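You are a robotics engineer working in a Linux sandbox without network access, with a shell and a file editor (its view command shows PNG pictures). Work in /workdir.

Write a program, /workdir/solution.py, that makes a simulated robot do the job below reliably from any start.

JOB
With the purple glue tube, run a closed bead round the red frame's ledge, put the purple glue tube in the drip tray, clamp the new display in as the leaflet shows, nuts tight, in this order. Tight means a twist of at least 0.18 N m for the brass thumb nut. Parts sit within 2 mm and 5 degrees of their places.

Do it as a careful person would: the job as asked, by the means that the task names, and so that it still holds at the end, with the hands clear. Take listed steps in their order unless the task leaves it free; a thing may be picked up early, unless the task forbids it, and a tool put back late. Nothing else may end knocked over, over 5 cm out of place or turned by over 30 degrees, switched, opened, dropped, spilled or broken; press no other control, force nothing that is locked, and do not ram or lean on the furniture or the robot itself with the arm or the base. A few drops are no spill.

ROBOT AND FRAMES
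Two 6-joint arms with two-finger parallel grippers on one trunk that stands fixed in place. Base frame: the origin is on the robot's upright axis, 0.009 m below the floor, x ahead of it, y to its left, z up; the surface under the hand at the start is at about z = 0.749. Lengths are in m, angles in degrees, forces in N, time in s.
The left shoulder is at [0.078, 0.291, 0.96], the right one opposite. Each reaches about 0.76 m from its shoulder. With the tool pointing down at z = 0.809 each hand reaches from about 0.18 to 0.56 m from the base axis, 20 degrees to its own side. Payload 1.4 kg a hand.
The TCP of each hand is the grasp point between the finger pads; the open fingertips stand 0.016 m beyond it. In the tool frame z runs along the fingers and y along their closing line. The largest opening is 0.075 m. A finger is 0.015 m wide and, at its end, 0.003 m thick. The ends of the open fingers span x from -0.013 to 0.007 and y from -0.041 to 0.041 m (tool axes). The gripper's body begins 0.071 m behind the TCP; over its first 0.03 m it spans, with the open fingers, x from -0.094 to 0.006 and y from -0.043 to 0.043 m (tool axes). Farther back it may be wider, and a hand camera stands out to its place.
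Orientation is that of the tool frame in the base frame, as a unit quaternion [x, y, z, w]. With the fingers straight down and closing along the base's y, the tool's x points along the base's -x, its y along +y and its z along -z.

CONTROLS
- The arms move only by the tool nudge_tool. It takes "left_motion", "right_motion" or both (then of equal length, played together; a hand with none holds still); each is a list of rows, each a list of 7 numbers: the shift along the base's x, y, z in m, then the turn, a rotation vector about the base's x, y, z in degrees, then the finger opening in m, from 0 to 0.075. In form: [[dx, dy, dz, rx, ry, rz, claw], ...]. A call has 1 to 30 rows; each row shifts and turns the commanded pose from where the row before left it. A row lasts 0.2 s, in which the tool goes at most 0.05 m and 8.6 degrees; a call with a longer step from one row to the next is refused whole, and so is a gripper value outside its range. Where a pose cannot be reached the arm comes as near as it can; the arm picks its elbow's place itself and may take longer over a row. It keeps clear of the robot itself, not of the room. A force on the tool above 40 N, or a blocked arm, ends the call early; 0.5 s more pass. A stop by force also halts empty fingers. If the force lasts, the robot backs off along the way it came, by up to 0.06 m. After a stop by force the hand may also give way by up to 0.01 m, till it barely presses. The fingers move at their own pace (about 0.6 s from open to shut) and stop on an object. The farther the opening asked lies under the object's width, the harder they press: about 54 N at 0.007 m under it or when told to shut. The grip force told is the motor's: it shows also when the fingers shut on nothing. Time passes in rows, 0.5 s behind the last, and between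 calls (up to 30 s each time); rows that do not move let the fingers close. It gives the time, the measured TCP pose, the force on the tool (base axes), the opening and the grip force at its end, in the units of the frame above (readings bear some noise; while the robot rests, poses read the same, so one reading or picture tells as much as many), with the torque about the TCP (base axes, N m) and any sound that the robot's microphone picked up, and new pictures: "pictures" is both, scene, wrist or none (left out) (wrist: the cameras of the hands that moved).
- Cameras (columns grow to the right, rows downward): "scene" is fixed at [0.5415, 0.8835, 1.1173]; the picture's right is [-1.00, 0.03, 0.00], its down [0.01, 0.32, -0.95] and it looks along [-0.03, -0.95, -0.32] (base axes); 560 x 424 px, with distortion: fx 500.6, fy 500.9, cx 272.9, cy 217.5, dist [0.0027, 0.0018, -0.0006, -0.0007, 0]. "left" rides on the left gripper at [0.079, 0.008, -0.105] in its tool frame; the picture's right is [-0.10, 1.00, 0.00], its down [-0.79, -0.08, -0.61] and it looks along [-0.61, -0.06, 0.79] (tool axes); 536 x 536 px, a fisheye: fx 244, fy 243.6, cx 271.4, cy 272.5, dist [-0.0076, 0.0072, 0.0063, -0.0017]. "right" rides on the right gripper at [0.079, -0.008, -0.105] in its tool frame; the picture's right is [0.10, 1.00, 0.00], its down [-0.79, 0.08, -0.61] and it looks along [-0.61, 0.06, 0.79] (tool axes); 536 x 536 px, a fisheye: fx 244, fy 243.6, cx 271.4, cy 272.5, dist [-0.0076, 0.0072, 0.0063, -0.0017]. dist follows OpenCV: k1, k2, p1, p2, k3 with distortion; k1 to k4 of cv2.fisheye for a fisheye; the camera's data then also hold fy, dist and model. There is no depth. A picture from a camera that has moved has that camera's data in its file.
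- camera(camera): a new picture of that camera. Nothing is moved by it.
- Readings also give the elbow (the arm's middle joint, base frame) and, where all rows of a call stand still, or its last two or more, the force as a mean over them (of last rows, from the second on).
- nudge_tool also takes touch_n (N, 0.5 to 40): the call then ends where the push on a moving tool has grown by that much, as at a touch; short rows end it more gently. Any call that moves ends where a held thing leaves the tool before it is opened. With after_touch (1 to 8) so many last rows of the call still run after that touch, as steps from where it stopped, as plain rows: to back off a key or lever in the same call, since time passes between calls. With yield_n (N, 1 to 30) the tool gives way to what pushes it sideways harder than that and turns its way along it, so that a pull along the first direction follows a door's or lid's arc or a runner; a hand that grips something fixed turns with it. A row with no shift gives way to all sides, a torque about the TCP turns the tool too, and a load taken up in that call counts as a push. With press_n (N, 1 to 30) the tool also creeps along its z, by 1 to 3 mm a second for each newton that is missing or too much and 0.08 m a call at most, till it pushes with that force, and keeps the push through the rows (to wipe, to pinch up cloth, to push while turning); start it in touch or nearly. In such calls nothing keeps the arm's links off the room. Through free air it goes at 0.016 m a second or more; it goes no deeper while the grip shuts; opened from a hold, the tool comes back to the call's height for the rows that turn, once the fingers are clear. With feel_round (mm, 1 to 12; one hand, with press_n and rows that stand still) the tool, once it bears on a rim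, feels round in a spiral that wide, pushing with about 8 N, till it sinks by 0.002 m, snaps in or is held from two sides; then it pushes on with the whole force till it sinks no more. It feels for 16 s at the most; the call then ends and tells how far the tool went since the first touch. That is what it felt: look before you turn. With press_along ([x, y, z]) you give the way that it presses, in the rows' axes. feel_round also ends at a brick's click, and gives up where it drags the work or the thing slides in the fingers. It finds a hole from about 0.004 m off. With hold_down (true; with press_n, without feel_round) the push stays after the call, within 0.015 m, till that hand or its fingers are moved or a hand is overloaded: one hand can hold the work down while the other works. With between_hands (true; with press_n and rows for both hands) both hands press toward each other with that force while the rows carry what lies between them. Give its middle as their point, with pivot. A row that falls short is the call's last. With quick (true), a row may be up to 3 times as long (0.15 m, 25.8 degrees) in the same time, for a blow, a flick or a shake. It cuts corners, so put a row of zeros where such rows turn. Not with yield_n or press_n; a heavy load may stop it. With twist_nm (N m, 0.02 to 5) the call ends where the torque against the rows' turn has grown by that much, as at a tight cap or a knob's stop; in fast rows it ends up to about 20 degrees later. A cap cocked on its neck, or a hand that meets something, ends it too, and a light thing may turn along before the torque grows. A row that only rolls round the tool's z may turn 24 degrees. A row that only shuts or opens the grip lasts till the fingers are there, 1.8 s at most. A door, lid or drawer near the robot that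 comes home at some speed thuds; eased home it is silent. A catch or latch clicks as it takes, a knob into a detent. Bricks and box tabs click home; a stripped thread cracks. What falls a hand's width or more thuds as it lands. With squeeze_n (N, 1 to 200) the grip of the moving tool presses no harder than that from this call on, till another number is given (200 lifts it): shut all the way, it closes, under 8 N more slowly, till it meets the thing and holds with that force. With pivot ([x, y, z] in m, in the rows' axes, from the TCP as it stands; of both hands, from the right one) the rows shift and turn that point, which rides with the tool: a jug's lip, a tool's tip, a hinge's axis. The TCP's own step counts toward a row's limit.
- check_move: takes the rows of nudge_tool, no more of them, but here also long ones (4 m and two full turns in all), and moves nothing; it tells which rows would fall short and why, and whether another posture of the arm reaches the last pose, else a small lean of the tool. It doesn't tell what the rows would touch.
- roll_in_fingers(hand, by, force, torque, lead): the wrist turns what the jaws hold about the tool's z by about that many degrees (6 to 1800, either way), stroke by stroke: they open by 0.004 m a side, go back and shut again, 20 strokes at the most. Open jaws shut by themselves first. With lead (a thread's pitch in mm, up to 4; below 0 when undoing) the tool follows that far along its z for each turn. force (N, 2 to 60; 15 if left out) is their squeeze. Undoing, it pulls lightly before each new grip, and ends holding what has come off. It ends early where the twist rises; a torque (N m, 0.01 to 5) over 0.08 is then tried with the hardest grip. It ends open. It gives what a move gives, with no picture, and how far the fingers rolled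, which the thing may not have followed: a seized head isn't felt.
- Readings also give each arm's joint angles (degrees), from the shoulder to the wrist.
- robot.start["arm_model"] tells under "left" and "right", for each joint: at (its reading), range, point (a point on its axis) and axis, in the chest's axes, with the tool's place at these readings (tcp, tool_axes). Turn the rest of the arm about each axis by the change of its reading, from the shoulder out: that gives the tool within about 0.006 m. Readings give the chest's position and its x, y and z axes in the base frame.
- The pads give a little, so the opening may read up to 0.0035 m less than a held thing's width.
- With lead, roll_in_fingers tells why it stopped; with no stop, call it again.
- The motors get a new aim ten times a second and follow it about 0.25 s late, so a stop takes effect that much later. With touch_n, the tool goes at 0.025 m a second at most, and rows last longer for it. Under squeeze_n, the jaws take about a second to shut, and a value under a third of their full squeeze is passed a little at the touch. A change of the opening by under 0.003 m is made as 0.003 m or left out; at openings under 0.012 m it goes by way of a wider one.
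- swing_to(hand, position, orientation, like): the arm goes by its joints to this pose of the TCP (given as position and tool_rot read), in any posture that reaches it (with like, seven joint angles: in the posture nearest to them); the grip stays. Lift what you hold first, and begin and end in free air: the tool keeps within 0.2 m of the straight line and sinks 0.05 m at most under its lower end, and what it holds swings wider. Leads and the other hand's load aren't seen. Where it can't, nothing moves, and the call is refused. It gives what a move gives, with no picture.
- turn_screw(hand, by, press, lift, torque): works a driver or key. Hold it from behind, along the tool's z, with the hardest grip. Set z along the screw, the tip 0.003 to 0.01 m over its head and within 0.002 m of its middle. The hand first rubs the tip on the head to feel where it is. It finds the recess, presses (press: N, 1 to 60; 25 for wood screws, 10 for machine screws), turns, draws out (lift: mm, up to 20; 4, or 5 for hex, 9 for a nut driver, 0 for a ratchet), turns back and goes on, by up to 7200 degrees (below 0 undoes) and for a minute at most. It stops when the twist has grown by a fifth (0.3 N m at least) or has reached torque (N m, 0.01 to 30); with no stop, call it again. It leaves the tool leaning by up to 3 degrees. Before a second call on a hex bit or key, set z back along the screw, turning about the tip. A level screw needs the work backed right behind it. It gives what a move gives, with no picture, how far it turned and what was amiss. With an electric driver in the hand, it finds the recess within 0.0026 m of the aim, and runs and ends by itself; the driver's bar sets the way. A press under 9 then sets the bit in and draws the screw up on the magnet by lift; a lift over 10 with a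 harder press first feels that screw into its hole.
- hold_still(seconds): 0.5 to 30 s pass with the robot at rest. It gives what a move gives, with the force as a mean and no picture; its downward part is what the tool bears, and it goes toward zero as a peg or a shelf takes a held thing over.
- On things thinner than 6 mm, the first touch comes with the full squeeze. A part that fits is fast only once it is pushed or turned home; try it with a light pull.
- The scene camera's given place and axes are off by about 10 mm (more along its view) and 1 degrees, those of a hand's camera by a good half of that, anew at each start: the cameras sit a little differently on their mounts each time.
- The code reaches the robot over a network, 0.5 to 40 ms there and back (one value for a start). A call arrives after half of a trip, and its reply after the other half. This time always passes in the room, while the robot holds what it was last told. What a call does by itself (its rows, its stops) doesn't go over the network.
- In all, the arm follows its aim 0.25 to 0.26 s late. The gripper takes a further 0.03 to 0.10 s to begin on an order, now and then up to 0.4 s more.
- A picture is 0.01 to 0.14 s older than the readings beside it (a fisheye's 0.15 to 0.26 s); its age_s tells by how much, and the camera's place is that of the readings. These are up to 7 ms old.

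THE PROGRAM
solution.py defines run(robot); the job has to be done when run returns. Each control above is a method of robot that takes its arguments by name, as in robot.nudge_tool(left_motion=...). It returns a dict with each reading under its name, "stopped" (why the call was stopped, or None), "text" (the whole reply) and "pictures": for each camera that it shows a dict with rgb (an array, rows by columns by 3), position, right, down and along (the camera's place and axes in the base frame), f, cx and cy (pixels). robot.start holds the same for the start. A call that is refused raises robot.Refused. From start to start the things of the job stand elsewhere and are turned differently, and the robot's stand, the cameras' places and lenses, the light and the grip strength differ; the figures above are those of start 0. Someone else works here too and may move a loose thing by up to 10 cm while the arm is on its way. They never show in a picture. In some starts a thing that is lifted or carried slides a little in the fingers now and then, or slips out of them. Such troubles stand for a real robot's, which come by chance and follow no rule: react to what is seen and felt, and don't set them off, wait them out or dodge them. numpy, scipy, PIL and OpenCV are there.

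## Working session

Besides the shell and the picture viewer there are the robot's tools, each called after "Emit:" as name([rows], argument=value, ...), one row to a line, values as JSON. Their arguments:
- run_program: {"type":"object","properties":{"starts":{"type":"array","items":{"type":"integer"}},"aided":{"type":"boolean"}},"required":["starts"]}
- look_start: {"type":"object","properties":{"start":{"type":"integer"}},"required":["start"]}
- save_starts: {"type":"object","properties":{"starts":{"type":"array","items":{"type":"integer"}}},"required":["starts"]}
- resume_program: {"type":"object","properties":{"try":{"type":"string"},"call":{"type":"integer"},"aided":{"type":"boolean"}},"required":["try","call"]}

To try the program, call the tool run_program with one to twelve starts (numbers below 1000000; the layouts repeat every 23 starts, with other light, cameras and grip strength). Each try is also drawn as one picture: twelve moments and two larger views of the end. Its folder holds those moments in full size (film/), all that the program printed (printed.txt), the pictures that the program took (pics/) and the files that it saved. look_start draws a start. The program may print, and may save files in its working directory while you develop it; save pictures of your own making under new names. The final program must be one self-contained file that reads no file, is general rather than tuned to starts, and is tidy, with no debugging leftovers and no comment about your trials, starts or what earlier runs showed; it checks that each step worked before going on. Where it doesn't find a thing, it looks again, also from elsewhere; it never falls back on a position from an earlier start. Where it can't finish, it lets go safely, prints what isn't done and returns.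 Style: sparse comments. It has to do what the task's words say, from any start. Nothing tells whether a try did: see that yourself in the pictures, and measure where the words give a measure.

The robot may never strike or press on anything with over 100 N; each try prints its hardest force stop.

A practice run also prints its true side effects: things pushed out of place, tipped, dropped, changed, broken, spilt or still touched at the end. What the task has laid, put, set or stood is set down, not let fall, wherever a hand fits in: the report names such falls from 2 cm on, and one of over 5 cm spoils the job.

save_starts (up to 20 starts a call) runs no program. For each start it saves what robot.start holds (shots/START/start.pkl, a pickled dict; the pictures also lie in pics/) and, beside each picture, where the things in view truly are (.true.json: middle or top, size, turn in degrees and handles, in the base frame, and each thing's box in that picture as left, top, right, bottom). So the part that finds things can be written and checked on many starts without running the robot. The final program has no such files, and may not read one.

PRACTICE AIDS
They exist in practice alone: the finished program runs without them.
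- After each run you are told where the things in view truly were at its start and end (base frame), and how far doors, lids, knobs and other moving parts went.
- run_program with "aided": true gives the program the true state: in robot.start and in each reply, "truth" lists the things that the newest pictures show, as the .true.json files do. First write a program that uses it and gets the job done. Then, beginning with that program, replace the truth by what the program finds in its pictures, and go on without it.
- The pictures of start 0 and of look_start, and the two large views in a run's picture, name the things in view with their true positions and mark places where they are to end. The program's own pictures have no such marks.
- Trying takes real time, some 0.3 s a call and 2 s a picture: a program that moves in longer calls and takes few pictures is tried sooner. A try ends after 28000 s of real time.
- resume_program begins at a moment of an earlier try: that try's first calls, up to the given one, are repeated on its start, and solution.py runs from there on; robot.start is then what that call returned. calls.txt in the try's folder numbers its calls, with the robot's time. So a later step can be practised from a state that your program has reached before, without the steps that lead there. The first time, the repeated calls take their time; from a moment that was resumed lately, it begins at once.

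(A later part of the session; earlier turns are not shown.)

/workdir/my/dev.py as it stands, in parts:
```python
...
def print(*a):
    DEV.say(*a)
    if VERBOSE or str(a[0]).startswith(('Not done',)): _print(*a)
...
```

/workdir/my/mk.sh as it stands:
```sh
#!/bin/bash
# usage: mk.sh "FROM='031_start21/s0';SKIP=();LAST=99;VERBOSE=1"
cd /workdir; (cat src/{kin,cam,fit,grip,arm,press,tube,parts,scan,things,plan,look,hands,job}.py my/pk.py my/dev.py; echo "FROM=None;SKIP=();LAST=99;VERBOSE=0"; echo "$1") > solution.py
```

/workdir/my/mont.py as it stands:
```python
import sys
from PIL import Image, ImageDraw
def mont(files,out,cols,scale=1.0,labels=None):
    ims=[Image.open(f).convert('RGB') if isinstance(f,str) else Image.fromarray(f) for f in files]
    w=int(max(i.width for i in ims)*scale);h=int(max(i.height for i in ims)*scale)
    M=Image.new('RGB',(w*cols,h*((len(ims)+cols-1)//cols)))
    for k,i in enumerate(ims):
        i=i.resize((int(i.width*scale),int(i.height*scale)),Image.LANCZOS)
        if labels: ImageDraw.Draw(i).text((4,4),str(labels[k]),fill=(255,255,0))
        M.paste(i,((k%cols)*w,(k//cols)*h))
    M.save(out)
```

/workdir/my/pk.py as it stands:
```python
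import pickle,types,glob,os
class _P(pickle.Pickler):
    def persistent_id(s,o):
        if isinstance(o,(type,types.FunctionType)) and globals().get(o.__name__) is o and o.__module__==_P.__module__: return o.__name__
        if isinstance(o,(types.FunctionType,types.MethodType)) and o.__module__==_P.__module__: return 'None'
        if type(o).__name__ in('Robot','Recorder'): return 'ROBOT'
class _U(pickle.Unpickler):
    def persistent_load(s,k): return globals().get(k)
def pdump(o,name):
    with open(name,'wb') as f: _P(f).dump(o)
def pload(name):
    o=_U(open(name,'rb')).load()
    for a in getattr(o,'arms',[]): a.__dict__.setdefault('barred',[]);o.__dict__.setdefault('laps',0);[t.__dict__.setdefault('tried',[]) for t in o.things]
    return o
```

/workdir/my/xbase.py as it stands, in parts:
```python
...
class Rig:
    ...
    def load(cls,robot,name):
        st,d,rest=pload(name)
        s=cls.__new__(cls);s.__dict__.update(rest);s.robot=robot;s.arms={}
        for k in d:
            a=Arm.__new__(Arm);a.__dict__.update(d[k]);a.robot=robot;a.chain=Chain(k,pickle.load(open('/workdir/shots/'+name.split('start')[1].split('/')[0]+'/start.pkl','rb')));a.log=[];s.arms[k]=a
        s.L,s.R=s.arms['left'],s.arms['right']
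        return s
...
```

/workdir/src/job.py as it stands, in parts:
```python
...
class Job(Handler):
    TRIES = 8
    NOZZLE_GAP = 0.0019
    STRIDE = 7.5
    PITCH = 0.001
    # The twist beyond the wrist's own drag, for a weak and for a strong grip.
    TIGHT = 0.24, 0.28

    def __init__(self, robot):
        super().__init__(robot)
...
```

```bash
cd /workdir && for s in 1002 1021; do echo "-- $s"; grep "==\|Setback\|shunt\|spot\|>>\|choose\|Error" runs/078_start$s/detail.txt | grep -v "^\[18\] spot" | sed 's/ d \[[^]]*\]//; s/ col \[[^]]*\]//' | cut -c1-130 | tail -50; done
```

```text
-- 1002
[57] spot thumb nut 224 0.63 True at [-160.3 -100.3    0.     4.8 -177.3   -4. ] ERR [ 1.2  0.5 -1.9]
[57] shunt 7 right [-100.     0.     0.    25.7  -23.2   75.9]
[59]    >> right hand out of reach, approached as far as the arm can: row 3 (row 3: the arm would meet the robot's body; short by 
[59] Setback: a move of the right arm was cut short (out of reach).
[63] spot thumb nut 238 0.62 True at [-160.1 -100.5    0.5    4.9 -178.2   -2.4] ERR [ 1.5  0.2 -1.5]
[63] shunt 7 right [-100.     0.     0.    25.7  -23.2   75.9]
[67] == tipped True [-1.  0.  0.]
[71] spot thumb nut 202 0.54 True at [-133.6 -294.4    0.4  119.2   12.8 -121.8] ERR [ 2.3  0.6 -1.5]
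[71] shunt 10 right [ 70.7 -70.7   0.   27.8  -8.2  75.9]
[75] shunt 10 right [  0.    0.  100.   28.4  16.4  74.7]
[77] Setback: the thumb nut is not where it was.
[81] spot thumb nut 289 0.70 True at [-130.8 -161.9    0.6   34.1   86.   -33.5] ERR [ 0.3 -0.  -0.5]
[81] shunt 10 right [  0.    0.  100.   28.4  16.4  74.7]
[85] Setback: the thumb nut is not where it was.
[101] spot thumb nut 306 0.57 True at [-129.7 -162.5    1.1   30.1   80.6  -32.1] ERR [ 1.6 -0.4  0.7]
[105] spot thumb nut 306 0.75 True at [-129.4 -161.1    0.2   32.9   85.8  -32.8] ERR [ 1.7  0.8 -0.9]
[105] shunt 10 right [  0.    0.  100.   28.4  16.4  74.7]
[109] choose thumb nut left cost 0.3 q [-36.  27.  39.  23.   2.  24.] tilt 1 b 0.7 u 0.1 s 0
[117] == brought True [ -1.   -0.1 100. ] [0, 0, 0, 1]
[117] shunt 10 right [ 50.  -86.6   0.   28.  -11.6  75.9]
[125] spot thumb nut 258 0.71 True at [-121.5 -172.1  -12.7   -2.3    1.1    3.1] ERR [ 1.2 -0.4 -0.7]
[125] == tipped True [0. 0. 1.]
[129] spot thumb nut 246 0.69 True at [-122.1 -171.5  -11.9   -0.9    4.4    3.1] ERR [ 1.  -0.   0.1]
[129] choose thumb nut left cost 0.3 q [-66.  61. -27.  54.   1.  10.] tilt 0 b 0.0 u 0.1 s 0
[133]    >> stopped in row 10 (left hand): the held thing left the tool; the commanded pose is now the measured one
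[133] Setback: the thumb nut slipped out of the fingers.
[137] spot thumb nut 254 0.71 True at [-125.9 -169.9  -11.9   -1.7    5.4    3.1] ERR [ 0.4 -0.1  0.1]
[137] choose thumb nut left cost 0.4 q [-66.  60. -25.  53.   1.   9.] tilt 0 b 0.0 u 0.1 s 0
[141]    >> stopped in row 6 (left hand): the held thing left the tool; the commanded pose is now the measured one
[141] Setback: the thumb nut slipped out of the fingers.
[145] spot thumb nut 209 0.58 True at [-161.8 -157.4    1.8    4.8 -176.4   -0.6] ERR [ 0.7 -0.6 -0.2]
[145] shunt 3 right [-70.7  70.7   0.   29.   -9.4  75.9]
[148]    >> right hand out of reach, approached as far as the arm can: row 3 (row 3: the arm would meet the robot's body; short by
[148] Setback: a move of the right arm was cut short (out of reach).
[148] shunt 3 right [-70.7  70.7   0.   29.   -5.8  75.9]
[152] Setback: the fingers missed the thumb nut.
[152] shunt 1 right [-70.7  70.7   0.   29.   -5.8  75.9]
[156] Setback: the fingers missed the thumb nut.
[156] shunt 3 right [-70.7  70.7   0.   29.   -5.8  75.9]
[160]    >> stopped in row 30 (right hand): the held thing left the tool; the commanded pose is now the measured one
[160] Setback: the thumb nut slipped out of the fingers.
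[164] spot thumb nut 221 0.72 True at [-125.9 -139.2    1.4   -4.8  177.2   -3.4] ERR [ 0.8  0.1 -0.6]
[164] shunt 3 right [-70.7  70.7   0.   29.   -9.4  75.9]
[168] shunt 10 right [  0.    0.  100.   28.4  16.4  74.7]
[170]    >> right hand out of reach, approached as far as the arm can: row 8 (row 8: the arm would meet the robot's body; short by
[170] Setback: a move of the right arm was cut short (out of reach).
[170] shunt 10 right [ 70.7 -70.7   0.   27.8  -4.6  75.9]
[174] shunt 10 right [  0.    0.  100.   28.4  16.4  74.7]
[178] choose thumb nut left cost 0.3 q [-36.  25.  39.  24.   2.  24.] tilt 1 b 0.0 u 0.1 s 0
[186] == brought True [ -0.    0.8 100. ] [0, 0, 1, 0]
-- 1021
[18] shunt 3 right [-64.3  76.6   0.   32.6   1.3  74.7]
[22] == tipped True [-0.6  0.8  0. ]
[26] spot thumb nut 265 0.79 True at [-90.1  32.8  -0.8 -97.9  50.7  93.5] ERR [ 0.8 -2.6 -2.2]
[26] shunt 9 right [  0.    0.  100.   32.    9.2  73.4]
[30] choose thumb nut left cost 0.6 q [-35.  31.  32.  12. -10.  23.] tilt 20 b 0.0 u 0.1 s 0
[38] == brought True [ -1.2  -0.2 100. ] [0, 0, 0, 0]
[42] spot thumb nut 277 0.71 True at [-151.1    9.4  -11.8   -2.1    2.5   -1.6] ERR [-0.8 -0.4  0.1]
[42] == tipped True [0. 0. 1.]
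[46] spot thumb nut 294 0.76 True at [-149.8   11.3  -12.6    2.6   -0.3   -1.6] ERR [ 0.1  1.  -0.6]
[46] choose thumb nut left cost 0.6 q [-52.  37.  21.  19. -14.  36.] tilt 20 b 0.0 u 0.1 s 0
[54] == brought True [  0.1  -0.5 100. ] [0, 0, 0, 0]
[54] shunt 1 left [-50.  -86.6   0.   32.5  10.   74.7]
[62] spot thumb nut 296 0.79 True at [-96.  122.   -1.2  92.6  50.4 -92.8] ERR [ 0.2 -2.9 -2.2]
[62] shunt 10 left [100.   -0.    0.   31.1   9.2  74.7]
[66] == tipped True [ 1. -0. -0.]
[70] spot thumb nut 238 0.64 True at [-106.3  113.5   -0.5    1.8   85.2   -3.9] ERR [-0.4 -2.  -0.9]
[70] shunt 8 left [  0.    0.  100.   28.4  -8.8  73.4]
[74] Setback: the fingers missed the thumb nut.
[74] shunt 8 left [  0.    0.  100.   28.4  -8.8  73.4]
[76] Setback: the thumb nut is not where it was.
[80] spot thumb nut 221 0.60 True at [-114.1  104.8    0.4   26.6   88.3  -26.6] ERR [-0.3 -2.1 -0.8]
[80] shunt 9 right [ 70.7 -70.7   0.   27.8  -8.2  74.7]
[84] shunt 9 right [  0.    0.  100.   28.4   9.2  73.4]
[88] Setback: the fingers missed the thumb nut.
[88] shunt 10 right [  0.    0.  100.   28.4   9.2  73.4]
[91] Setback: the thumb nut is not where it was.
[95] spot thumb nut 313 0.81 True at [-147.8  -56.9  -11.7   -0.5    0.    -1.6] ERR [-0.8  0.2  0.3]
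[95] choose thumb nut left cost 0.7 q [-56.  54. -13.  53. -22.  94.] tilt 20 b 0.0 u 0.1 s 0
[103] == brought True [ -1.3  -0.2 100. ] [0, 0, 1, 0]
```

```bash
cd /workdir && sed -i 's/    TRIES = 8/    TRIES = 12/' src/job.py && my/mk.sh "" && DRY=4 timeout 400 python my/smoke.py 0 2>&1 | tail -3 && python my/final.py && cp solution.py old/solution_079.py
```

```text
0 6 108 138 230 287 376 497 684 742 910 979 1183 1252 1420 1481 1493 cpu 48
unused []
 in showing {'T'}
lines 2398 longest 150 False
```

Emit:
run_program(starts=[207,208,209,210,211,212,213,214,215,216,217,218])

```text
start 207: the program ran to its end; ended at 3222 s after 2227 calls; force stops 0; side effects: none; picture: runs/079_start207/film.png
truly, at the start (base frame, m): purple glue tube middle [0.619, 0.012, 0.834], turned 13.0 degrees; red frame middle [0.506, 0.077, 0.761], turned 174.0 degrees; drip top [0.692, 0.205, 0.749], turned -94.0 degrees; new display middle [0.476, 0.345, 0.758], turned 170.0 degrees; rubber press pad middle [0.58, 0.328, 0.762], turned -100.0 degrees; clear press plate middle [0.507, -0.112, 0.775], turned 179.0 degrees; brass thumb nut middle [0.481, 0.203, 0.755], turned -50.0 degrees; brass thumb nut middle [0.707, 0.045, 0.752], turned -76.0 degrees; brass thumb nut middle [0.333, -0.117, 0.752], turned 22.0 degrees; brass thumb nut middle [0.5, -0.32, 0.752], turned -46.0 degrees; display rest middle [0.525, 0.337, 0.751], turned -100.0 degrees; clamp rest middle [0.497, -0.158, 0.751], turned -96.0 degrees; glue stand middle [0.619, 0.012, 0.776], turned -77.0 degrees; drip tray middle [0.692, 0.205, 0.754], turned -94.0 degrees; teal mister middle [0.489, -0.388, 0.799], turned -96.0 degrees
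truly, at the end (base frame, m): purple glue tube middle [0.684, 0.214, 0.76], turned -13.0 degrees; red frame middle [0.506, 0.077, 0.761], turned 174.0 degrees; new display middle [0.507, 0.076, 0.763], turned 174.0 degrees; rubber press pad middle [0.506, 0.077, 0.768], turned 84.0 degrees; clear press plate middle [0.506, 0.078, 0.79], turned -96.0 degrees; brass thumb nut middle [0.562, 0.138, 0.788], turned -9.0 degrees; brass thumb nut middle [0.979, -0.191, 0.758], turned 173.0 degrees; brass thumb nut middle [0.333, -0.117, 0.752], turned 22.0 degrees; brass thumb nut middle [0.449, 0.017, 0.789], turned -2.0 degrees; cleaning caddy middle [0.361, -0.456, 0.762], turned -96.0 degrees; yellow lens brush middle [0.471, -0.467, 0.797], turned -96.0 degrees; teal mister middle [0.489, -0.388, 0.799], turned -96.0 degrees; orange squeegee middle [0.473, -0.543, 0.776], turned -76.0 degrees; display rest middle [0.525, 0.337, 0.751], turned -100.0 degrees; red dust blower middle [0.581, -0.468, 0.804], turned -96.0 degrees; blue swab tube middle [0.59, -0.383, 0.786], turned -96.0 degrees
Setback: the thumb nut slipped out of the fingers.
Setback: the fingers missed the thumb nut.
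Setback: the left arm does not reach there.
Setback: the left arm does not reach there.
Setback: the fingers missed the thumb nut.
Setback: the thumb nut slipped out of the fingers.
Setback: the thumb nut is not in sight.
Setback: no hand can get at the thumb nut.
Setback: no hand can get at the thumb nut.
Setback: no hand can get at the thumb nut.
Setback: no hand can get at the thumb nut.
Setback: the thumb nut is not in sight.
Setback: no hand can get at the thumb nut.
Not done: thumb nut 3 onto its stud; thumb nut 3 down to the plate; thumb nut 4 onto its stud; thumb nut 4 down to the plate; the thumb nuts tight; pad and plate in their places at the end.

start 208: the program ran to its end; ended at 3559 s after 2570 calls; force stops 0; side effects: none; picture: runs/079_start208/film.png
truly, at the start (base frame, m): purple glue tube middle [0.59, -0.012, 0.839], turned 0.0 degrees; red frame middle [0.446, -0.007, 0.765], turned 175.0 degrees; drip top [0.631, 0.168, 0.754], turned -95.0 degrees; new display middle [0.383, 0.225, 0.763], turned -172.0 degrees; rubber press pad middle [0.487, 0.24, 0.767], turned -82.0 degrees; clear press plate middle [0.521, -0.238, 0.78], turned -47.0 degrees; brass thumb nut middle [0.304, -0.279, 0.763], turned -144.0 degrees; brass thumb nut middle [0.334, -0.046, 0.757], turned 102.0 degrees; brass thumb nut middle [0.486, -0.397, 0.757], turned 94.0 degrees; brass thumb nut middle [0.265, -0.22, 0.757], turned -9.0 degrees; cleaning caddy middle [0.311, -0.543, 0.767], turned -95.0 degrees; yellow lens brush middle [0.421, -0.552, 0.802], turned -95.0 degrees; teal mister middle [0.437, -0.473, 0.804], turned -95.0 degrees; display rest middle [0.432, 0.232, 0.756], turned -82.0 degrees; orange squeegee middle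 [0.425, -0.628, 0.781], turned -75.0 degrees; red dust blower middle [0.531, -0.551, 0.809], turned -95.0 degrees
truly, at the end (base frame, m): purple glue tube middle [0.629, 0.175, 0.765], turned -19.0 degrees; red frame middle [0.445, -0.007, 0.765], turned 175.0 degrees; drip top [0.631, 0.168, 0.754], turned -95.0 degrees; new display middle [0.445, -0.006, 0.767], turned 175.0 degrees; rubber press pad middle [0.446, -0.006, 0.773], turned -95.0 degrees; clear press plate middle [0.446, -0.007, 0.794], turned -95.0 degrees; brass thumb nut middle [0.501, 0.055, 0.792], turned 145.0 degrees; brass thumb nut middle [0.401, 0.063, 0.792], turned -100.0 degrees; brass thumb nut middle [0.49, -0.077, 0.792], turned -94.0 degrees; brass thumb nut middle [0.39, -0.069, 0.792], turned -140.0 degrees; cleaning caddy middle [0.311, -0.543, 0.767], turned -95.0 degrees; teal mister middle [0.437, -0.473, 0.804], turned -95.0 degrees; yellow lens brush middle [0.421, -0.552, 0.802], turned -95.0 degrees; orange squeegee middle [0.425, -0.628, 0.781], turned -75.0 degrees; blue swab tube middle [0.538, -0.466, 0.791], turned -95.0 degrees; red dust blower middle [0.531, -0.551, 0.809], turned -95.0 degrees
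Setback: the fingers missed the display.
Setback: the display is not where it was.
Setback: the rubber pad slipped out of the fingers.
The job is done.

start 209: the program ran to its end; ended at 3163 s after 2300 calls; force stops 0; side effects: none; picture: runs/079_start209/film.png
truly, at the start (base frame, m): purple glue tube middle [0.613, -0.109, 0.821], turned -17.0 degrees; red frame middle [0.431, -0.045, 0.747], turned 179.0 degrees; drip top [0.584, 0.172, 0.736], turned -80.0 degrees; new display middle [0.331, 0.164, 0.745], turned 179.0 degrees; rubber press pad middle [0.436, 0.163, 0.749], turned -91.0 degrees; clear press plate middle [0.597, -0.296, 0.757], turned 112.0 degrees; brass thumb nut middle [0.286, -0.341, 0.739], turned 10.0 degrees; brass thumb nut middle [0.35, -0.168, 0.739], turned 157.0 degrees; brass thumb nut middle [0.388, -0.292, 0.745], turned 66.0 degrees; brass thumb nut middle [0.524, -0.076, 0.739], turned 3.0 degrees; display rest middle [0.381, 0.164, 0.738], turned -91.0 degrees; drip tray middle [0.584, 0.172, 0.741], turned -80.0 degrees; clamp rest middle [0.457, -0.331, 0.738], turned -81.0 degrees; glue stand middle [0.613, -0.109, 0.763], turned -107.0 degrees
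truly, at the end (base frame, m): purple glue tube middle [0.585, 0.178, 0.747], turned 10.0 degrees; red frame middle [0.43, -0.045, 0.747], turned 179.0 degrees; drip top [0.584, 0.172, 0.736], turned -80.0 degrees; new display middle [0.431, -0.045, 0.749], turned 179.0 degrees; rubber press pad middle [0.43, -0.045, 0.755], turned -91.0 degrees; clear press plate middle [0.43, -0.045, 0.776], turned 89.0 degrees; brass thumb nut middle [0.38, -0.11, 0.774], turned 156.0 degrees; brass thumb nut middle [0.382, 0.022, 0.774], turned 156.0 degrees; brass thumb nut middle [0.48, -0.112, 0.774], turned 48.0 degrees; brass thumb nut middle [0.482, 0.02, 0.774], turned 35.0 degrees; teal mister middle [0.454, -0.51, 0.786], turned -91.0 degrees; cleaning caddy middle [0.333, -0.589, 0.749], turned -91.0 degrees; yellow lens brush middle [0.443, -0.59, 0.784], turned -91.0 degrees; clamp rest middle [0.457, -0.331, 0.738], turned -81.0 degrees; blue swab tube middle [0.554, -0.497, 0.773], turned -91.0 degrees; orange squeegee middle [0.452, -0.665, 0.763], turned -71.0 degrees
The job is done.

start 210: the program ran to its end; ended at 4331 s after 3228 calls; force stops 0; side effects: none; picture: runs/079_start210/film.png
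truly, at the start (base frame, m): purple glue tube middle [0.665, 0.082, 0.833], turned -24.0 degrees; red frame middle [0.531, 0.088, 0.759], turned -177.0 degrees; drip top [0.713, 0.29, 0.748], turned -96.0 degrees; new display middle [0.428, 0.31, 0.757], turned -168.0 degrees; rubber press pad middle [0.531, 0.332, 0.761], turned -78.0 degrees; clear press plate middle [0.692, -0.13, 0.771], turned -16.0 degrees; brass thumb nut middle [0.407, 0.129, 0.751], turned -9.0 degrees; brass thumb nut middle [0.407, -0.213, 0.751], turned -142.0 degrees; brass thumb nut middle [0.426, -0.004, 0.751], turned 71.0 degrees; brass thumb nut middle [0.418, -0.307, 0.751], turned -141.0 degrees; display rest middle [0.477, 0.321, 0.75], turned -78.0 degrees; clamp rest middle [0.557, -0.146, 0.75], turned -87.0 degrees
truly, at the end (base frame, m): purple glue tube middle [0.717, 0.287, 0.759], turned -1.0 degrees; red frame middle [0.531, 0.088, 0.759], turned -177.0 degrees; drip top [0.713, 0.29, 0.748], turned -96.0 degrees; new display middle [0.531, 0.088, 0.762], turned -177.0 degrees; rubber press pad middle [0.53, 0.088, 0.767], turned -88.0 degrees; clear press plate middle [0.53, 0.089, 0.788], turned 93.0 degrees; brass thumb nut middle [0.479, 0.152, 0.786], turned -66.0 degrees; brass thumb nut middle [0.584, 0.024, 0.786], turned 62.0 degrees; brass thumb nut middle [0.578, 0.156, 0.786], turned 85.0 degrees; brass thumb nut middle [0.484, 0.02, 0.786], turned -80.0 degrees; cleaning caddy middle [0.465, -0.46, 0.761], turned -87.0 degrees; display rest middle [0.477, 0.321, 0.75], turned -78.0 degrees; yellow lens brush middle [0.575, -0.456, 0.796], turned -87.0 degrees; teal mister middle [0.582, -0.375, 0.798], turned -87.0 degrees; orange squeegee middle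 [0.588, -0.53, 0.775], turned -67.0 degrees; spares rest middle [0.563, 0.664, 0.75], turned -87.0 degrees
Setback: the bead of glue is not closed.
Setback: the fingers missed the thumb nut.
Setback: the thumb nut is not where it was.
Setback: the thumb nut cannot reach its place as it is held.
Setback: the thumb nut slipped out of the fingers.
Setback: the thumb nut does not come to rest over its place.
The job is done.

start 211: the program ran to its end; ended at 3082 s after 2243 calls; force stops 0; side effects: none; picture: runs/079_start211/film.png
truly, at the start (base frame, m): purple glue tube middle [0.542, 0.018, 0.82], turned -1.0 degrees; red frame middle [0.394, 0.083, 0.747], turned 176.0 degrees; drip top [0.555, 0.297, 0.735], turned -101.0 degrees; new display middle [0.313, 0.338, 0.744], turned 163.0 degrees; rubber press pad middle [0.414, 0.308, 0.748], turned -107.0 degrees; clear press plate middle [0.535, -0.144, 0.757], turned -100.0 degrees; brass thumb nut middle [0.3, 0.103, 0.738], turned 19.0 degrees; brass thumb nut middle [0.25, 0.117, 0.738], turned -174.0 degrees; brass thumb nut middle [0.293, -0.069, 0.744], turned 95.0 degrees; brass thumb nut middle [0.461, -0.297, 0.738], turned 115.0 degrees; yellow lens brush middle [0.379, -0.462, 0.784], turned -94.0 degrees; teal mister middle [0.394, -0.383, 0.786], turned -94.0 degrees; cleaning caddy middle [0.269, -0.455, 0.748], turned -94.0 degrees; orange squeegee middle [0.384, -0.538, 0.762], turned -74.0 degrees; red dust blower middle [0.49, -0.459, 0.79], turned -94.0 degrees; blue swab tube middle [0.495, -0.374, 0.772], turned -94.0 degrees
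truly, at the end (base frame, m): purple glue tube middle [0.548, 0.293, 0.746], turned 5.0 degrees; red frame middle [0.394, 0.083, 0.747], turned 176.0 degrees; drip top [0.555, 0.297, 0.735], turned -101.0 degrees; new display middle [0.394, 0.084, 0.749], turned 176.0 degrees; rubber press pad middle [0.395, 0.083, 0.754], turned 86.0 degrees; clear press plate middle [0.395, 0.084, 0.776], turned -94.0 degrees; brass thumb nut middle [0.34, 0.02, 0.773], turned -17.0 degrees; brass thumb nut middle [0.348, 0.152, 0.773], turned 82.0 degrees; brass thumb nut middle [0.448, 0.146, 0.773], turned -115.0 degrees; brass thumb nut middle [0.44, 0.014, 0.773], turned 139.0 degrees; yellow lens brush middle [0.379, -0.462, 0.784], turned -94.0 degrees; cleaning caddy middle [0.269, -0.455, 0.748], turned -94.0 degrees; teal mister middle [0.394, -0.383, 0.786], turned -94.0 degrees; orange squeegee middle [0.384, -0.538, 0.762], turned -74.0 degrees; display rest middle [0.361, 0.324, 0.738], turned -107.0 degrees; red dust blower middle [0.49, -0.459, 0.79], turned -94.0 degrees
The job is done.

start 212: the program ran to its end; ended at 3348 s after 2460 calls; force stops 0; side effects: none; picture: runs/079_start212/film.png
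truly, at the start (base frame, m): purple glue tube middle [0.708, 0.135, 0.825], turned -2.0 degrees; red frame middle [0.524, 0.126, 0.751], turned -178.0 degrees; drip top [0.682, 0.348, 0.74], turned -82.0 degrees; new display middle [0.414, 0.364, 0.749], turned -177.0 degrees; rubber press pad middle [0.519, 0.37, 0.753], turned -87.0 degrees; clear press plate middle [0.661, -0.105, 0.764], turned -121.0 degrees; brass thumb nut middle [0.43, 0.108, 0.743], turned 158.0 degrees; brass thumb nut middle [0.439, 0.043, 0.743], turned 52.0 degrees; brass thumb nut middle [0.365, -0.161, 0.743], turned 171.0 degrees; brass thumb nut middle [0.46, -0.269, 0.743], turned 162.0 degrees; display rest middle [0.464, 0.367, 0.742], turned -87.0 degrees; cleaning caddy middle [0.453, -0.422, 0.753], turned -88.0 degrees; yellow lens brush middle [0.563, -0.418, 0.788], turned -88.0 degrees; teal mister middle [0.57, -0.338, 0.79], turned -88.0 degrees; orange squeegee middle [0.575, -0.493, 0.767], turned -68.0 degrees; drip tray middle [0.682, 0.348, 0.745], turned -82.0 degrees
truly, at the end (base frame, m): purple glue tube middle [0.685, 0.348, 0.751], turned 1.0 degrees; red frame middle [0.524, 0.125, 0.751], turned -178.0 degrees; drip top [0.682, 0.348, 0.74], turned -82.0 degrees; new display middle [0.524, 0.125, 0.753], turned -178.0 degrees; rubber press pad middle [0.525, 0.126, 0.759], turned -88.0 degrees; clear press plate middle [0.524, 0.126, 0.78], turned -88.0 degrees; brass thumb nut middle [0.472, 0.19, 0.778], turned 72.0 degrees; brass thumb nut middle [0.571, 0.193, 0.778], turned 81.0 degrees; brass thumb nut middle [0.576, 0.061, 0.778], turned -161.0 degrees; brass thumb nut middle [0.476, 0.058, 0.778], turned -140.0 degrees; cleaning caddy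 middle [0.453, -0.422, 0.753], turned -88.0 degrees; display rest middle [0.464, 0.367, 0.742], turned -87.0 degrees; yellow lens brush middle [0.563, -0.418, 0.788], turned -88.0 degrees; teal mister middle [0.57, -0.338, 0.79], turned -88.0 degrees; orange squeegee middle [0.575, -0.493, 0.767], turned -68.0 degrees
Setback: the thumb nut is not where it was.
The job is done.

start 213: the program ran to its end; ended at 1997 s after 1628 calls; force stops 0; side effects: none; picture: runs/079_start213/film.png
truly, at the start (base frame, m): purple glue tube middle [0.545, 0.046, 0.828], turned 1.0 degrees; red frame middle [0.386, 0.044, 0.754], turned -179.0 degrees; drip top [0.548, 0.248, 0.743], turned -88.0 degrees; new display middle [0.305, 0.302, 0.752], turned -176.0 degrees; rubber press pad middle [0.409, 0.309, 0.756], turned -86.0 degrees; clear press plate middle [0.455, -0.274, 0.764], turned -3.0 degrees; brass thumb nut middle [0.555, -0.069, 0.746], turned -13.0 degrees; brass thumb nut middle [0.294, -0.002, 0.746], turned 131.0 degrees; brass thumb nut middle [0.437, -0.092, 0.752], turned 39.0 degrees; brass thumb nut middle [0.337, -0.341, 0.746], turned 2.0 degrees; teal mister middle [0.428, -0.42, 0.793], turned -89.0 degrees; yellow lens brush middle [0.421, -0.501, 0.791], turned -89.0 degrees; cleaning caddy middle [0.311, -0.503, 0.756], turned -89.0 degrees; display rest middle [0.355, 0.305, 0.745], turned -86.0 degrees; orange squeegee middle [0.432, -0.575, 0.77], turned -69.0 degrees; blue swab tube middle [0.528, -0.403, 0.78], turned -89.0 degrees
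truly, at the end (base frame, m): purple glue tube middle [0.545, 0.254, 0.754], turned -13.0 degrees; red frame middle [0.386, 0.043, 0.755], turned -178.0 degrees; drip top [0.548, 0.248, 0.743], turned -88.0 degrees; new display middle [0.386, 0.043, 0.757], turned -178.0 degrees; rubber press pad middle [0.388, 0.043, 0.762], turned -87.0 degrees; clear press plate middle [0.456, -0.274, 0.764], turned -2.0 degrees; brass thumb nut middle [0.555, -0.069, 0.746], turned -13.0 degrees; brass thumb nut middle [0.294, -0.002, 0.746], turned 131.0 degrees; brass thumb nut middle [0.437, -0.092, 0.752], turned 39.0 degrees; brass thumb nut middle [0.337, -0.341, 0.746], turned 2.0 degrees; yellow lens brush middle [0.421, -0.501, 0.791], turned -89.0 degrees; teal mister middle [0.428, -0.42, 0.793], turned -89.0 degrees; cleaning caddy middle [0.311, -0.503, 0.756], turned -89.0 degrees; display rest middle [0.355, 0.305, 0.745], turned -86.0 degrees; orange squeegee middle [0.432, -0.575, 0.77], turned -69.0 degrees; blue swab tube middle [0.528, -0.403, 0.78], turned -89.0 degrees
Setback: the press plate does not come to rest over its place.
Setback: the press plate does not come to rest over its place.
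Setback: the left camera finds no place to look from.
Setback: the left camera finds no place to look from.
Setback: the left camera finds no place to look from.
Setback: the left camera finds no place to look from.
Setback: the left camera finds no place to look from.
Setback: the left camera finds no place to look from.
Setback: the left camera finds no place to look from.
Setback: the left camera finds no place to look from.
Setback: the left camera finds no place to look from.
Setback: the left camera finds no place to look from.
Not done: the press plate over the studs; thumb nut 1 onto its stud; thumb nut 1 down to the plate; thumb nut 2 onto its stud; thumb nut 2 down to the plate; thumb nut 3 onto its stud; thumb nut 3 down to the plate; thumb nut 4 onto its stud; thumb nut 4 down to the plate; the thumb nuts tight; pad and plate in their places at the end.

start 214: the program ran to its end; ended at 3571 s after 2655 calls; force stops 0; side effects: none; picture: runs/079_start214/film.png
truly, at the start (base frame, m): purple glue tube middle [0.639, -0.089, 0.839], turned -32.0 degrees; red frame middle [0.492, -0.054, 0.766], turned 174.0 degrees; drip top [0.687, 0.172, 0.754], turned -93.0 degrees; new display middle [0.447, 0.21, 0.763], turned 168.0 degrees; rubber press pad middle [0.55, 0.188, 0.767], turned -102.0 degrees; clear press plate middle [0.579, -0.314, 0.78], turned -23.0 degrees; brass thumb nut middle [0.378, -0.002, 0.757], turned -128.0 degrees; brass thumb nut middle [0.371, -0.094, 0.757], turned 12.0 degrees; brass thumb nut middle [0.37, -0.381, 0.763], turned 73.0 degrees; brass thumb nut middle [0.41, -0.412, 0.758], turned -161.0 degrees; display rest middle [0.496, 0.199, 0.756], turned -102.0 degrees; clamp rest middle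 [0.497, -0.325, 0.756], turned -99.0 degrees; glue stand middle [0.639, -0.089, 0.781], turned -122.0 degrees
truly, at the end (base frame, m): purple glue tube middle [0.679, 0.174, 0.765], turned -14.0 degrees; red frame middle [0.492, -0.054, 0.766], turned 175.0 degrees; drip top [0.687, 0.172, 0.754], turned -93.0 degrees; new display middle [0.492, -0.054, 0.768], turned 175.0 degrees; rubber press pad middle [0.492, -0.053, 0.773], turned -95.0 degrees; clear press plate middle [0.493, -0.054, 0.795], turned 84.0 degrees; brass thumb nut middle [0.448, 0.017, 0.792], turned 176.0 degrees; brass thumb nut middle [0.548, 0.007, 0.792], turned 10.0 degrees; brass thumb nut middle [0.436, -0.115, 0.792], turned 6.0 degrees; brass thumb nut middle [0.535, -0.124, 0.792], turned -87.0 degrees; cleaning caddy middle [0.35, -0.587, 0.767], turned -96.0 degrees; teal mister middle [0.477, -0.519, 0.804], turned -96.0 degrees; yellow lens brush middle [0.459, -0.598, 0.802], turned -96.0 degrees; clamp rest middle [0.498, -0.325, 0.756], turned -99.0 degrees; orange squeegee middle [0.462, -0.674, 0.781], turned -76.0 degrees; red dust blower middle [0.57, -0.599, 0.809], turned -96.0 degrees
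The job is done.

start 215: the program ran to its end; ended at 4044 s after 2935 calls; force stops 0; side effects: none; picture: runs/079_start215/film.png
truly, at the start (base frame, m): purple glue tube middle [0.709, 0.163, 0.82], turned -28.0 degrees; red frame middle [0.528, 0.149, 0.747], turned -177.0 degrees; drip top [0.698, 0.374, 0.735], turned -83.0 degrees; new display middle [0.449, 0.401, 0.744], turned 175.0 degrees; rubber press pad middle [0.553, 0.391, 0.748], turned -95.0 degrees; clear press plate middle [0.685, -0.05, 0.756], turned -176.0 degrees; brass thumb nut middle [0.384, 0.22, 0.738], turned -153.0 degrees; brass thumb nut middle [0.54, -0.134, 0.744], turned -44.0 degrees; brass thumb nut middle [0.453, 0.055, 0.738], turned -116.0 degrees; brass thumb nut middle [0.524, -0.243, 0.738], turned 36.0 degrees; cleaning caddy middle [0.466, -0.4, 0.748], turned -87.0 degrees; yellow lens brush middle [0.576, -0.394, 0.783], turned -87.0 degrees; teal mister middle [0.582, -0.313, 0.785], turned -87.0 degrees; orange squeegee middle [0.59, -0.468, 0.762], turned -67.0 degrees; display rest middle [0.499, 0.396, 0.737], turned -95.0 degrees; red dust blower middle [0.685, -0.378, 0.79], turned -87.0 degrees
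truly, at the end (base frame, m): purple glue tube middle [0.688, 0.387, 0.746], turned 11.0 degrees; red frame middle [0.527, 0.149, 0.747], turned -177.0 degrees; drip top [0.696, 0.374, 0.735], turned -83.0 degrees; new display middle [0.528, 0.149, 0.749], turned -177.0 degrees; rubber press pad middle [0.528, 0.149, 0.754], turned 93.0 degrees; clear press plate middle [0.527, 0.149, 0.776], turned 93.0 degrees; brass thumb nut middle [0.574, 0.218, 0.773], turned 150.0 degrees; brass thumb nut middle [0.581, 0.086, 0.773], turned 28.0 degrees; brass thumb nut middle [0.474, 0.213, 0.773], turned -102.0 degrees; brass thumb nut middle [0.481, 0.081, 0.773], turned -29.0 degrees; cleaning caddy middle [0.466, -0.4, 0.748], turned -87.0 degrees; yellow lens brush middle [0.576, -0.394, 0.783], turned -87.0 degrees; orange squeegee middle [0.59, -0.468, 0.762], turned -67.0 degrees; teal mister middle [0.582, -0.313, 0.785], turned -87.0 degrees; display rest middle [0.499, 0.396, 0.737], turned -95.0 degrees; red dust blower middle [0.685, -0.378, 0.79], turned -87.0 degrees
Setback: a move of the left arm was cut short (stopped in row 5 (left hand): the held thing left the tool; the commanded pose is now the measured one).
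The job is done.

start 216: the program ran to its end; ended at 3146 s after 2314 calls; force stops 0; side effects: none; picture: runs/079_start216/film.png
truly, at the start (base frame, m): purple glue tube middle [0.552, -0.051, 0.83], turned -33.0 degrees; red frame middle [0.432, -0.032, 0.756], turned 180.0 degrees; drip top [0.603, 0.196, 0.744], turned -96.0 degrees; new display middle [0.364, 0.206, 0.754], turned -178.0 degrees; rubber press pad middle [0.469, 0.209, 0.757], turned -88.0 degrees; clear press plate middle [0.519, -0.345, 0.768], turned -122.0 degrees; brass thumb nut middle [0.282, -0.022, 0.747], turned 50.0 degrees; brass thumb nut middle [0.288, -0.157, 0.747], turned 56.0 degrees; brass thumb nut middle [0.343, -0.096, 0.747], turned -27.0 degrees; brass thumb nut middle [0.544, -0.138, 0.747], turned 45.0 degrees; display rest middle [0.414, 0.207, 0.747], turned -88.0 degrees; clamp rest middle [0.447, -0.267, 0.747], turned -90.0 degrees; glue stand middle [0.552, -0.051, 0.771], turned -123.0 degrees; drip tray middle [0.603, 0.196, 0.749], turned -96.0 degrees
truly, at the end (base frame, m): purple glue tube middle [0.6, 0.198, 0.756], turned -12.0 degrees; red frame middle [0.432, -0.031, 0.756], turned -180.0 degrees; new display middle [0.433, -0.031, 0.758], turned -180.0 degrees; rubber press pad middle [0.432, -0.031, 0.764], turned -90.0 degrees; clear press plate middle [0.432, -0.032, 0.785], turned -90.0 degrees; brass thumb nut middle [0.482, 0.034, 0.782], turned 104.0 degrees; brass thumb nut middle [0.382, -0.098, 0.783], turned -28.0 degrees; brass thumb nut middle [0.382, 0.034, 0.783], turned 9.0 degrees; brass thumb nut middle [0.482, -0.098, 0.782], turned 36.0 degrees; cleaning caddy middle [0.341, -0.576,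 0.757], turned -90.0 degrees; teal mister middle [0.461, -0.497, 0.795], turned -90.0 degrees; yellow lens brush middle [0.451, -0.577, 0.793], turned -90.0 degrees; blue port board middle [0.49, 0.497, 0.756], turned -90.0 degrees; spares rest middle [0.491, 0.542, 0.747], turned -90.0 degrees; green-striped battery middle [0.495, 0.59, 0.756], turned -90.0 degrees; clamp rest middle [0.447, -0.267, 0.747], turned -90.0 degrees
The job is done.

start 217: the program ran to its end; ended at 3439 s after 2530 calls; force stops 0; side effects: none; picture: runs/079_start217/film.png
truly, at the start (base frame, m): purple glue tube middle [0.628, 0.057, 0.824], turned -14.0 degrees; red frame middle [0.473, 0.112, 0.751], turned -176.0 degrees; drip top [0.63, 0.31, 0.739], turned -88.0 degrees; new display middle [0.392, 0.338, 0.749], turned -165.0 degrees; rubber press pad middle [0.493, 0.365, 0.752], turned -75.0 degrees; clear press plate middle [0.611, -0.19, 0.761], turned -84.0 degrees; brass thumb nut middle [0.486, -0.027, 0.748], turned -135.0 degrees; brass thumb nut middle [0.477, -0.134, 0.748], turned -28.0 degrees; brass thumb nut middle [0.391, -0.067, 0.748], turned 97.0 degrees; brass thumb nut middle [0.386, 0.02, 0.742], turned 166.0 degrees; display rest middle [0.44, 0.351, 0.742], turned -75.0 degrees; clamp rest middle [0.512, -0.102, 0.742], turned -86.0 degrees; teal mister middle [0.539, -0.349, 0.79], turned -86.0 degrees; drip tray middle [0.63, 0.31, 0.744], turned -88.0 degrees; glue stand middle [0.628, 0.057, 0.766], turned -104.0 degrees; cleaning caddy middle [0.425, -0.438, 0.752], turned -86.0 degrees
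truly, at the end (base frame, m): purple glue tube middle [0.626, 0.305, 0.75], turned 10.0 degrees; red frame middle [0.473, 0.113, 0.751], turned -176.0 degrees; drip top [0.63, 0.31, 0.739], turned -88.0 degrees; new display middle [0.473, 0.113, 0.753], turned -176.0 degrees; rubber press pad middle [0.473, 0.113, 0.758], turned -85.0 degrees; clear press plate middle [0.473, 0.112, 0.78], turned -86.0 degrees; brass thumb nut middle [0.528, 0.05, 0.777], turned -119.0 degrees; brass thumb nut middle [0.429, 0.043, 0.778], turned 168.0 degrees; brass thumb nut middle [0.518, 0.182, 0.777], turned -52.0 degrees; brass thumb nut middle [0.418, 0.174, 0.778], turned -110.0 degrees; cleaning caddy middle [0.425, -0.438, 0.752], turned -86.0 degrees; yellow lens brush middle [0.535, -0.429, 0.788], turned -86.0 degrees; display rest middle [0.44, 0.351, 0.742], turned -75.0 degrees; teal mister middle [0.539, -0.349, 0.79], turned -86.0 degrees; orange squeegee middle [0.551, -0.503, 0.766], turned -66.0 degrees; red dust blower middle [0.644, -0.411, 0.794], turned -86.0 degrees
Setback: the thumb nut is not where it was.
Setback: the fingers missed the thumb nut.
The job is done.

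start 218: the program ran to its end; ended at 3102 s after 2215 calls; force stops 0; side effects: none; picture: runs/079_start218/film.png
truly, at the start (base frame, m): purple glue tube middle [0.564, 0.115, 0.82], turned 2.0 degrees; red frame middle [0.435, 0.145, 0.747], turned -177.0 degrees; drip top [0.638, 0.289, 0.735], turned -87.0 degrees; new display middle [0.374, 0.383, 0.745], turned -173.0 degrees; rubber press pad middle [0.478, 0.395, 0.748], turned -83.0 degrees; clear press plate middle [0.53, -0.164, 0.759], turned 103.0 degrees; brass thumb nut middle [0.277, -0.043, 0.738], turned 131.0 degrees; brass thumb nut middle [0.521, 0.005, 0.739], turned -101.0 degrees; brass thumb nut middle [0.312, 0.075, 0.738], turned 142.0 degrees; cleaning caddy middle [0.37, -0.404, 0.748], turned -87.0 degrees; yellow lens brush middle [0.48, -0.399, 0.784], turned -87.0 degrees; teal mister middle [0.486, -0.318, 0.786], turned -87.0 degrees; orange squeegee middle [0.493, -0.473, 0.762], turned -67.0 degrees; display rest middle [0.424, 0.389, 0.738], turned -83.0 degrees; red dust blower middle [0.589, -0.384, 0.79], turned -87.0 degrees; glue stand middle [0.564, 0.115, 0.762], turned -88.0 degrees
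truly, at the end (base frame, m): purple glue tube middle [0.633, 0.282, 0.746], turned 17.0 degrees; red frame middle [0.435, 0.145, 0.747], turned -178.0 degrees; drip top [0.638, 0.289, 0.735], turned -87.0 degrees; new display middle [0.434, 0.145, 0.749], turned -178.0 degrees; rubber press pad middle [0.435, 0.144, 0.754], turned 93.0 degrees; clear press plate middle [0.434, 0.144, 0.776], turned 93.0 degrees; brass thumb nut middle [0.388, 0.077, 0.774], turned 114.0 degrees; brass thumb nut middle [0.488, 0.081, 0.773], turned -114.0 degrees; brass thumb nut middle [0.482, 0.213, 0.773], turned -26.0 degrees; brass thumb nut middle [0.382, 0.208, 0.774], turned -160.0 degrees; cleaning caddy middle [0.37, -0.404, 0.748], turned -87.0 degrees; display rest middle [0.424, 0.389, 0.738], turned -83.0 degrees; yellow lens brush middle [0.48, -0.399, 0.784], turned -87.0 degrees; orange squeegee middle [0.493, -0.473, 0.762], turned -67.0 degrees; teal mister middle [0.486, -0.318, 0.786], turned -87.0 degrees; red dust blower middle [0.589, -0.384, 0.79], turned -87.0 degrees
The job is done.
```

```bash
cd /workdir; cat my/fv.py; python - <<'E'
import glob,json,os,numpy as np
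np.set_printoptions(precision=3,suppress=True)
d='runs/079_start213';calls=[l.split() for l in open(d+'/calls.txt')];t=[float(c[1]) for c in calls if c[3]=='camera']
F=sorted((f for f in glob.glob(d+'/pics/*.json') if not os.path.basename(f).startswith('000')),key=lambda f:int(os.path.basename(f).split('_')[0]))
print(len(F),len(t))
for f,tt in list(zip(F[::-1],t[::-1]))[::-1][-64:]:
    j=json.load(open(f));print(os.path.basename(f)[:-5],tt,np.array(j['position']),end=' | ')
print([' '.join(c[1::2]) for c in calls[-22:]])
E
```

```text
# fv.py RUN t0 t1 step cols scale : montage of a final-build run's pictures between two times
import sys,glob,os
sys.path.insert(0,'/workdir/my')
from mont import mont
run=f'/workdir/runs/{sys.argv[1]}';t0,t1=map(float,sys.argv[2:4]);step=int(sys.argv[4]);cols=int(sys.argv[5]);scale=float(sys.argv[6])
cams=[l.split() for l in open(run+'/calls.txt') if l.split()[-1]=='camera']
pics=sorted((f for f in glob.glob(run+'/pics/*.png') if not os.path.basename(f).startswith('000_')),key=lambda f:int(os.path.basename(f).split('_')[0]))
assert len(cams)==len(pics),(len(cams),len(pics))
sel=[(c,p) for c,p in zip(cams,pics) if t0<=float(c[1])<=t1 and (len(sys.argv)<8 or sys.argv[7] in p)][::step]
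print(len(sel))
mont([p for c,p in sel],'/workdir/my/m0.png',cols,scale,[f'{c[0]} {c[1]} {os.path.basename(p)[:-4]}' for c,p in sel])
358 358
1307_left 1395.6 [0.189 0.286 0.937] | 1309_right 1396.8 [ 0.429 -0.005  0.921] | 1314_left 1403.4 [0.189 0.286 0.937] | 1316_right 1404.6 [ 0.427 -0.007  0.913] | 1325_left 1416.4 [0.189 0.286 0.937] | 1327_right 1417.7 [ 0.427 -0.006  0.906] | 1348_left 1446.0 [0.189 0.286 0.937] | 1350_right 1447.3 [ 0.426 -0.006  0.906] | 1369_left 1471.9 [0.189 0.286 0.937] | 1371_right 1473.2 [ 0.425 -0.003  0.908] | 1380_left 1484.4 [0.189 0.286 0.937] | 1382_right 1485.6 [ 0.422 -0.002  0.916] | 1388_left 1493.1 [0.189 0.286 0.937] | 1390_right 1494.3 [ 0.422 -0.002  0.915] | 1397_left 1503.1 [0.189 0.286 0.937] | 1399_right 1504.3 [ 0.422 -0.002  0.916] | 1409_left 1517.6 [0.189 0.286 0.937] | 1411_right 1518.8 [ 0.419 -0.002  0.913] | 1416_left 1525.3 [0.189 0.286 0.937] | 1418_right 1526.5 [ 0.419 -0.001  0.918] | 1428_left 1538.6 [0.189 0.286 0.937] | 1430_right 1539.8 [ 0.418 -0.001  0.913] | 1436_left 1547.5 [0.189 0.286 0.937] | 1438_right 1548.7 [ 0.419 -0.001  0.917] | 1441_left 1552.4 [0.189 0.286 0.937] | 1443_right 1553.6 [ 0.42  -0.001  0.917] | 1454_left 1568.1 [0.189 0.286 0.937] | 1456_right 1569.3 [ 0.419 -0.     0.919] | 1464_left 1579.8 [0.189 0.286 0.937] | 1466_right 1581.0 [ 0.419 -0.001  0.916] | 1476_left 1594.2 [0.189 0.286 0.937] | 1478_right 1595.4 [ 0.419 -0.002  0.917] | 1488_left 1608.3 [0.189 0.286 0.937] | 1490_right 1609.5 [ 0.418 -0.001  0.92 ] | 1503_left 1625.2 [0.189 0.286 0.937] | 1505_right 1626.4 [ 0.418 -0.001  0.915] | 1513_left 1636.9 [0.189 0.286 0.937] | 1515_right 1638.1 [ 0.417 -0.001  0.92 ] | 1523_left 1648.5 [0.189 0.286 0.937] | 1525_right 1649.8 [ 0.415 -0.002  0.919] | 1535_left 1663.0 [0.189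 0.286 0.937] | 1537_right 1664.2 [ 0.416 -0.002  0.916] | 1545_left 1674.6 [0.189 0.286 0.937] | 1547_right 1675.8 [ 0.416 -0.002  0.92 ] | 1552_left 1683.1 [0.189 0.286 0.937] | 1554_right 1684.3 [ 0.416 -0.002  0.922] | 1559_left 1690.3 [0.189 0.286 0.937] | 1561_right 1691.5 [ 0.416 -0.002  0.919] | 1565_left 1696.2 [0.189 0.286 0.937] | 1567_right 1697.4 [ 0.416 -0.002  0.919] | 1578_left 1710.4 [0.189 0.286 0.937] | 1580_right 1711.6 [ 0.416 -0.001  0.917] | 1589_left 1723.4 [0.189 0.286 0.937] | 1591_right 1724.6 [0.415 0.    0.92 ] | 1596_left 1731.2 [0.189 0.286 0.937] | 1598_right 1732.3 [0.415 0.    0.92 ] | 1606_left 1743.4 [0.188 0.286 0.937] | 1608_right 1744.6 [ 0.414 -0.001  0.916] | 1626_left 1768.7 [0.188 0.286 0.937] | 1628_right 1769.9 [0.411 0.002 0.914] | 1646_left 1793.7 [0.188 0.286 0.937] | 1648_right 1794.8 [0.409 0.004 0.916] | 1667_left 1818.9 [0.188 0.286 0.937] | 1669_right 1820.1 [0.407 0.008 0.917] | ['1837.8 nudge_tool', '1851.2 nudge_tool', '1866.3 nudge_tool', '1880.4 nudge_tool', '1893.8 nudge_tool', '1908.6 nudge_tool', '1921.8 nudge_tool', '1937.3 nudge_tool', '1952.4 nudge_tool', '1969.5 nudge_tool', '1974.2 nudge_tool', '1975.5 nudge_tool', '1981.7 nudge_tool', '1983.5 nudge_tool', '1984.8 nudge_tool', '1986.1 nudge_tool', '1987.4 nudge_tool', '1988.7 nudge_tool', '1990.1 nudge_tool', '1991.2 nudge_tool', '1993.3 nudge_tool', '1996.7 nudge_tool']
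```

View /workdir/runs/079_start213/film.png

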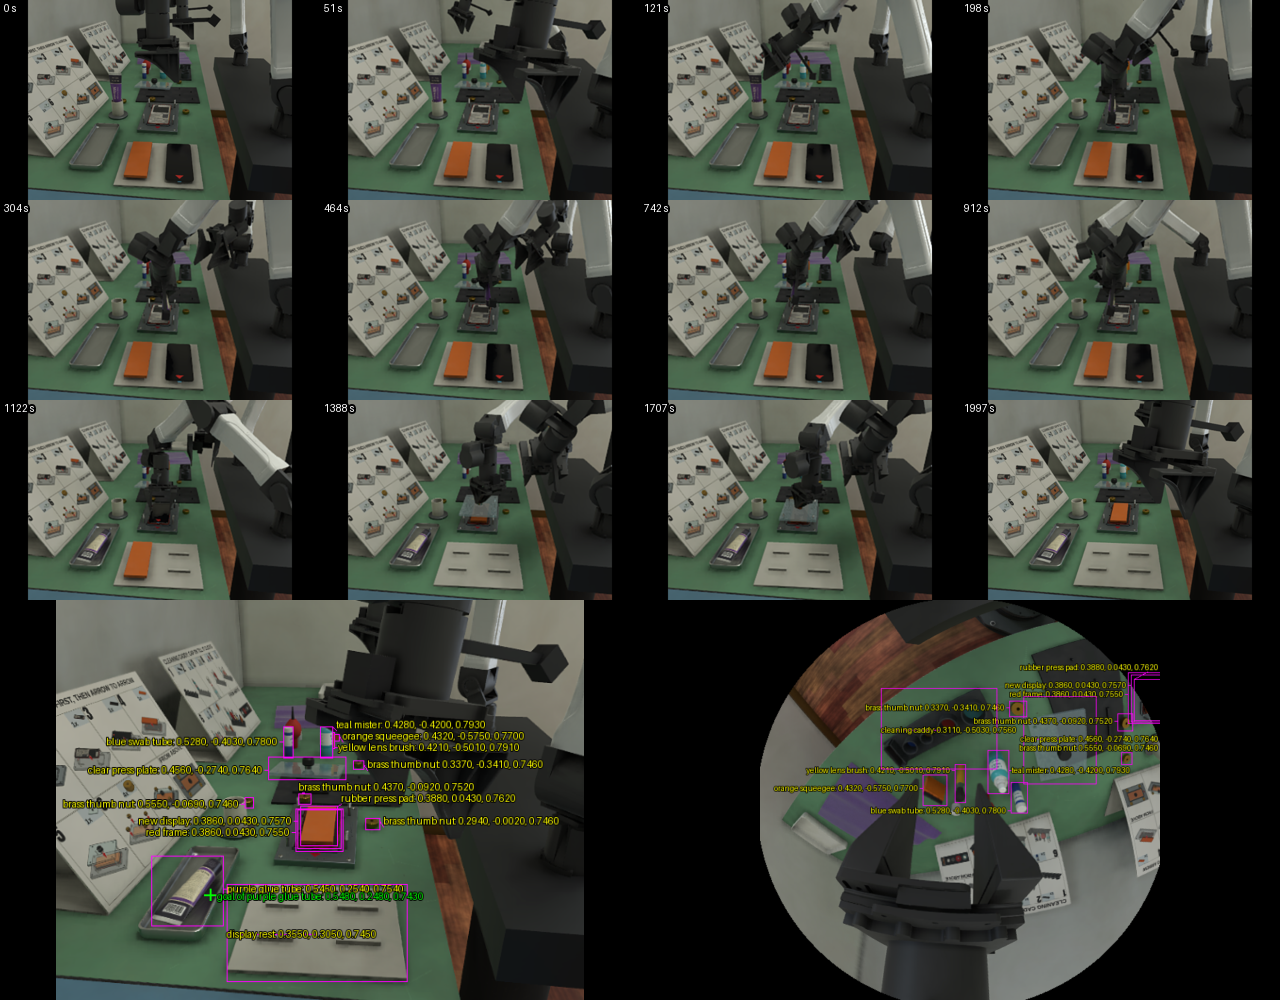

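```bash
cd /workdir && my/mk.sh "SHORT=1;LAST=6" && python - <<'E'
import sys; sys.path.insert(0,'my')
from mont import mont
d='runs/079_start213/pics/'
n=['1307_left','1309_right','1348_left','1350_right','1589_left','1591_right','1667_left','1669_right']
mont([d+k+'.png' for k in n],'my/m0.png',4,.9,n)
E
```

```text
(no output)
```

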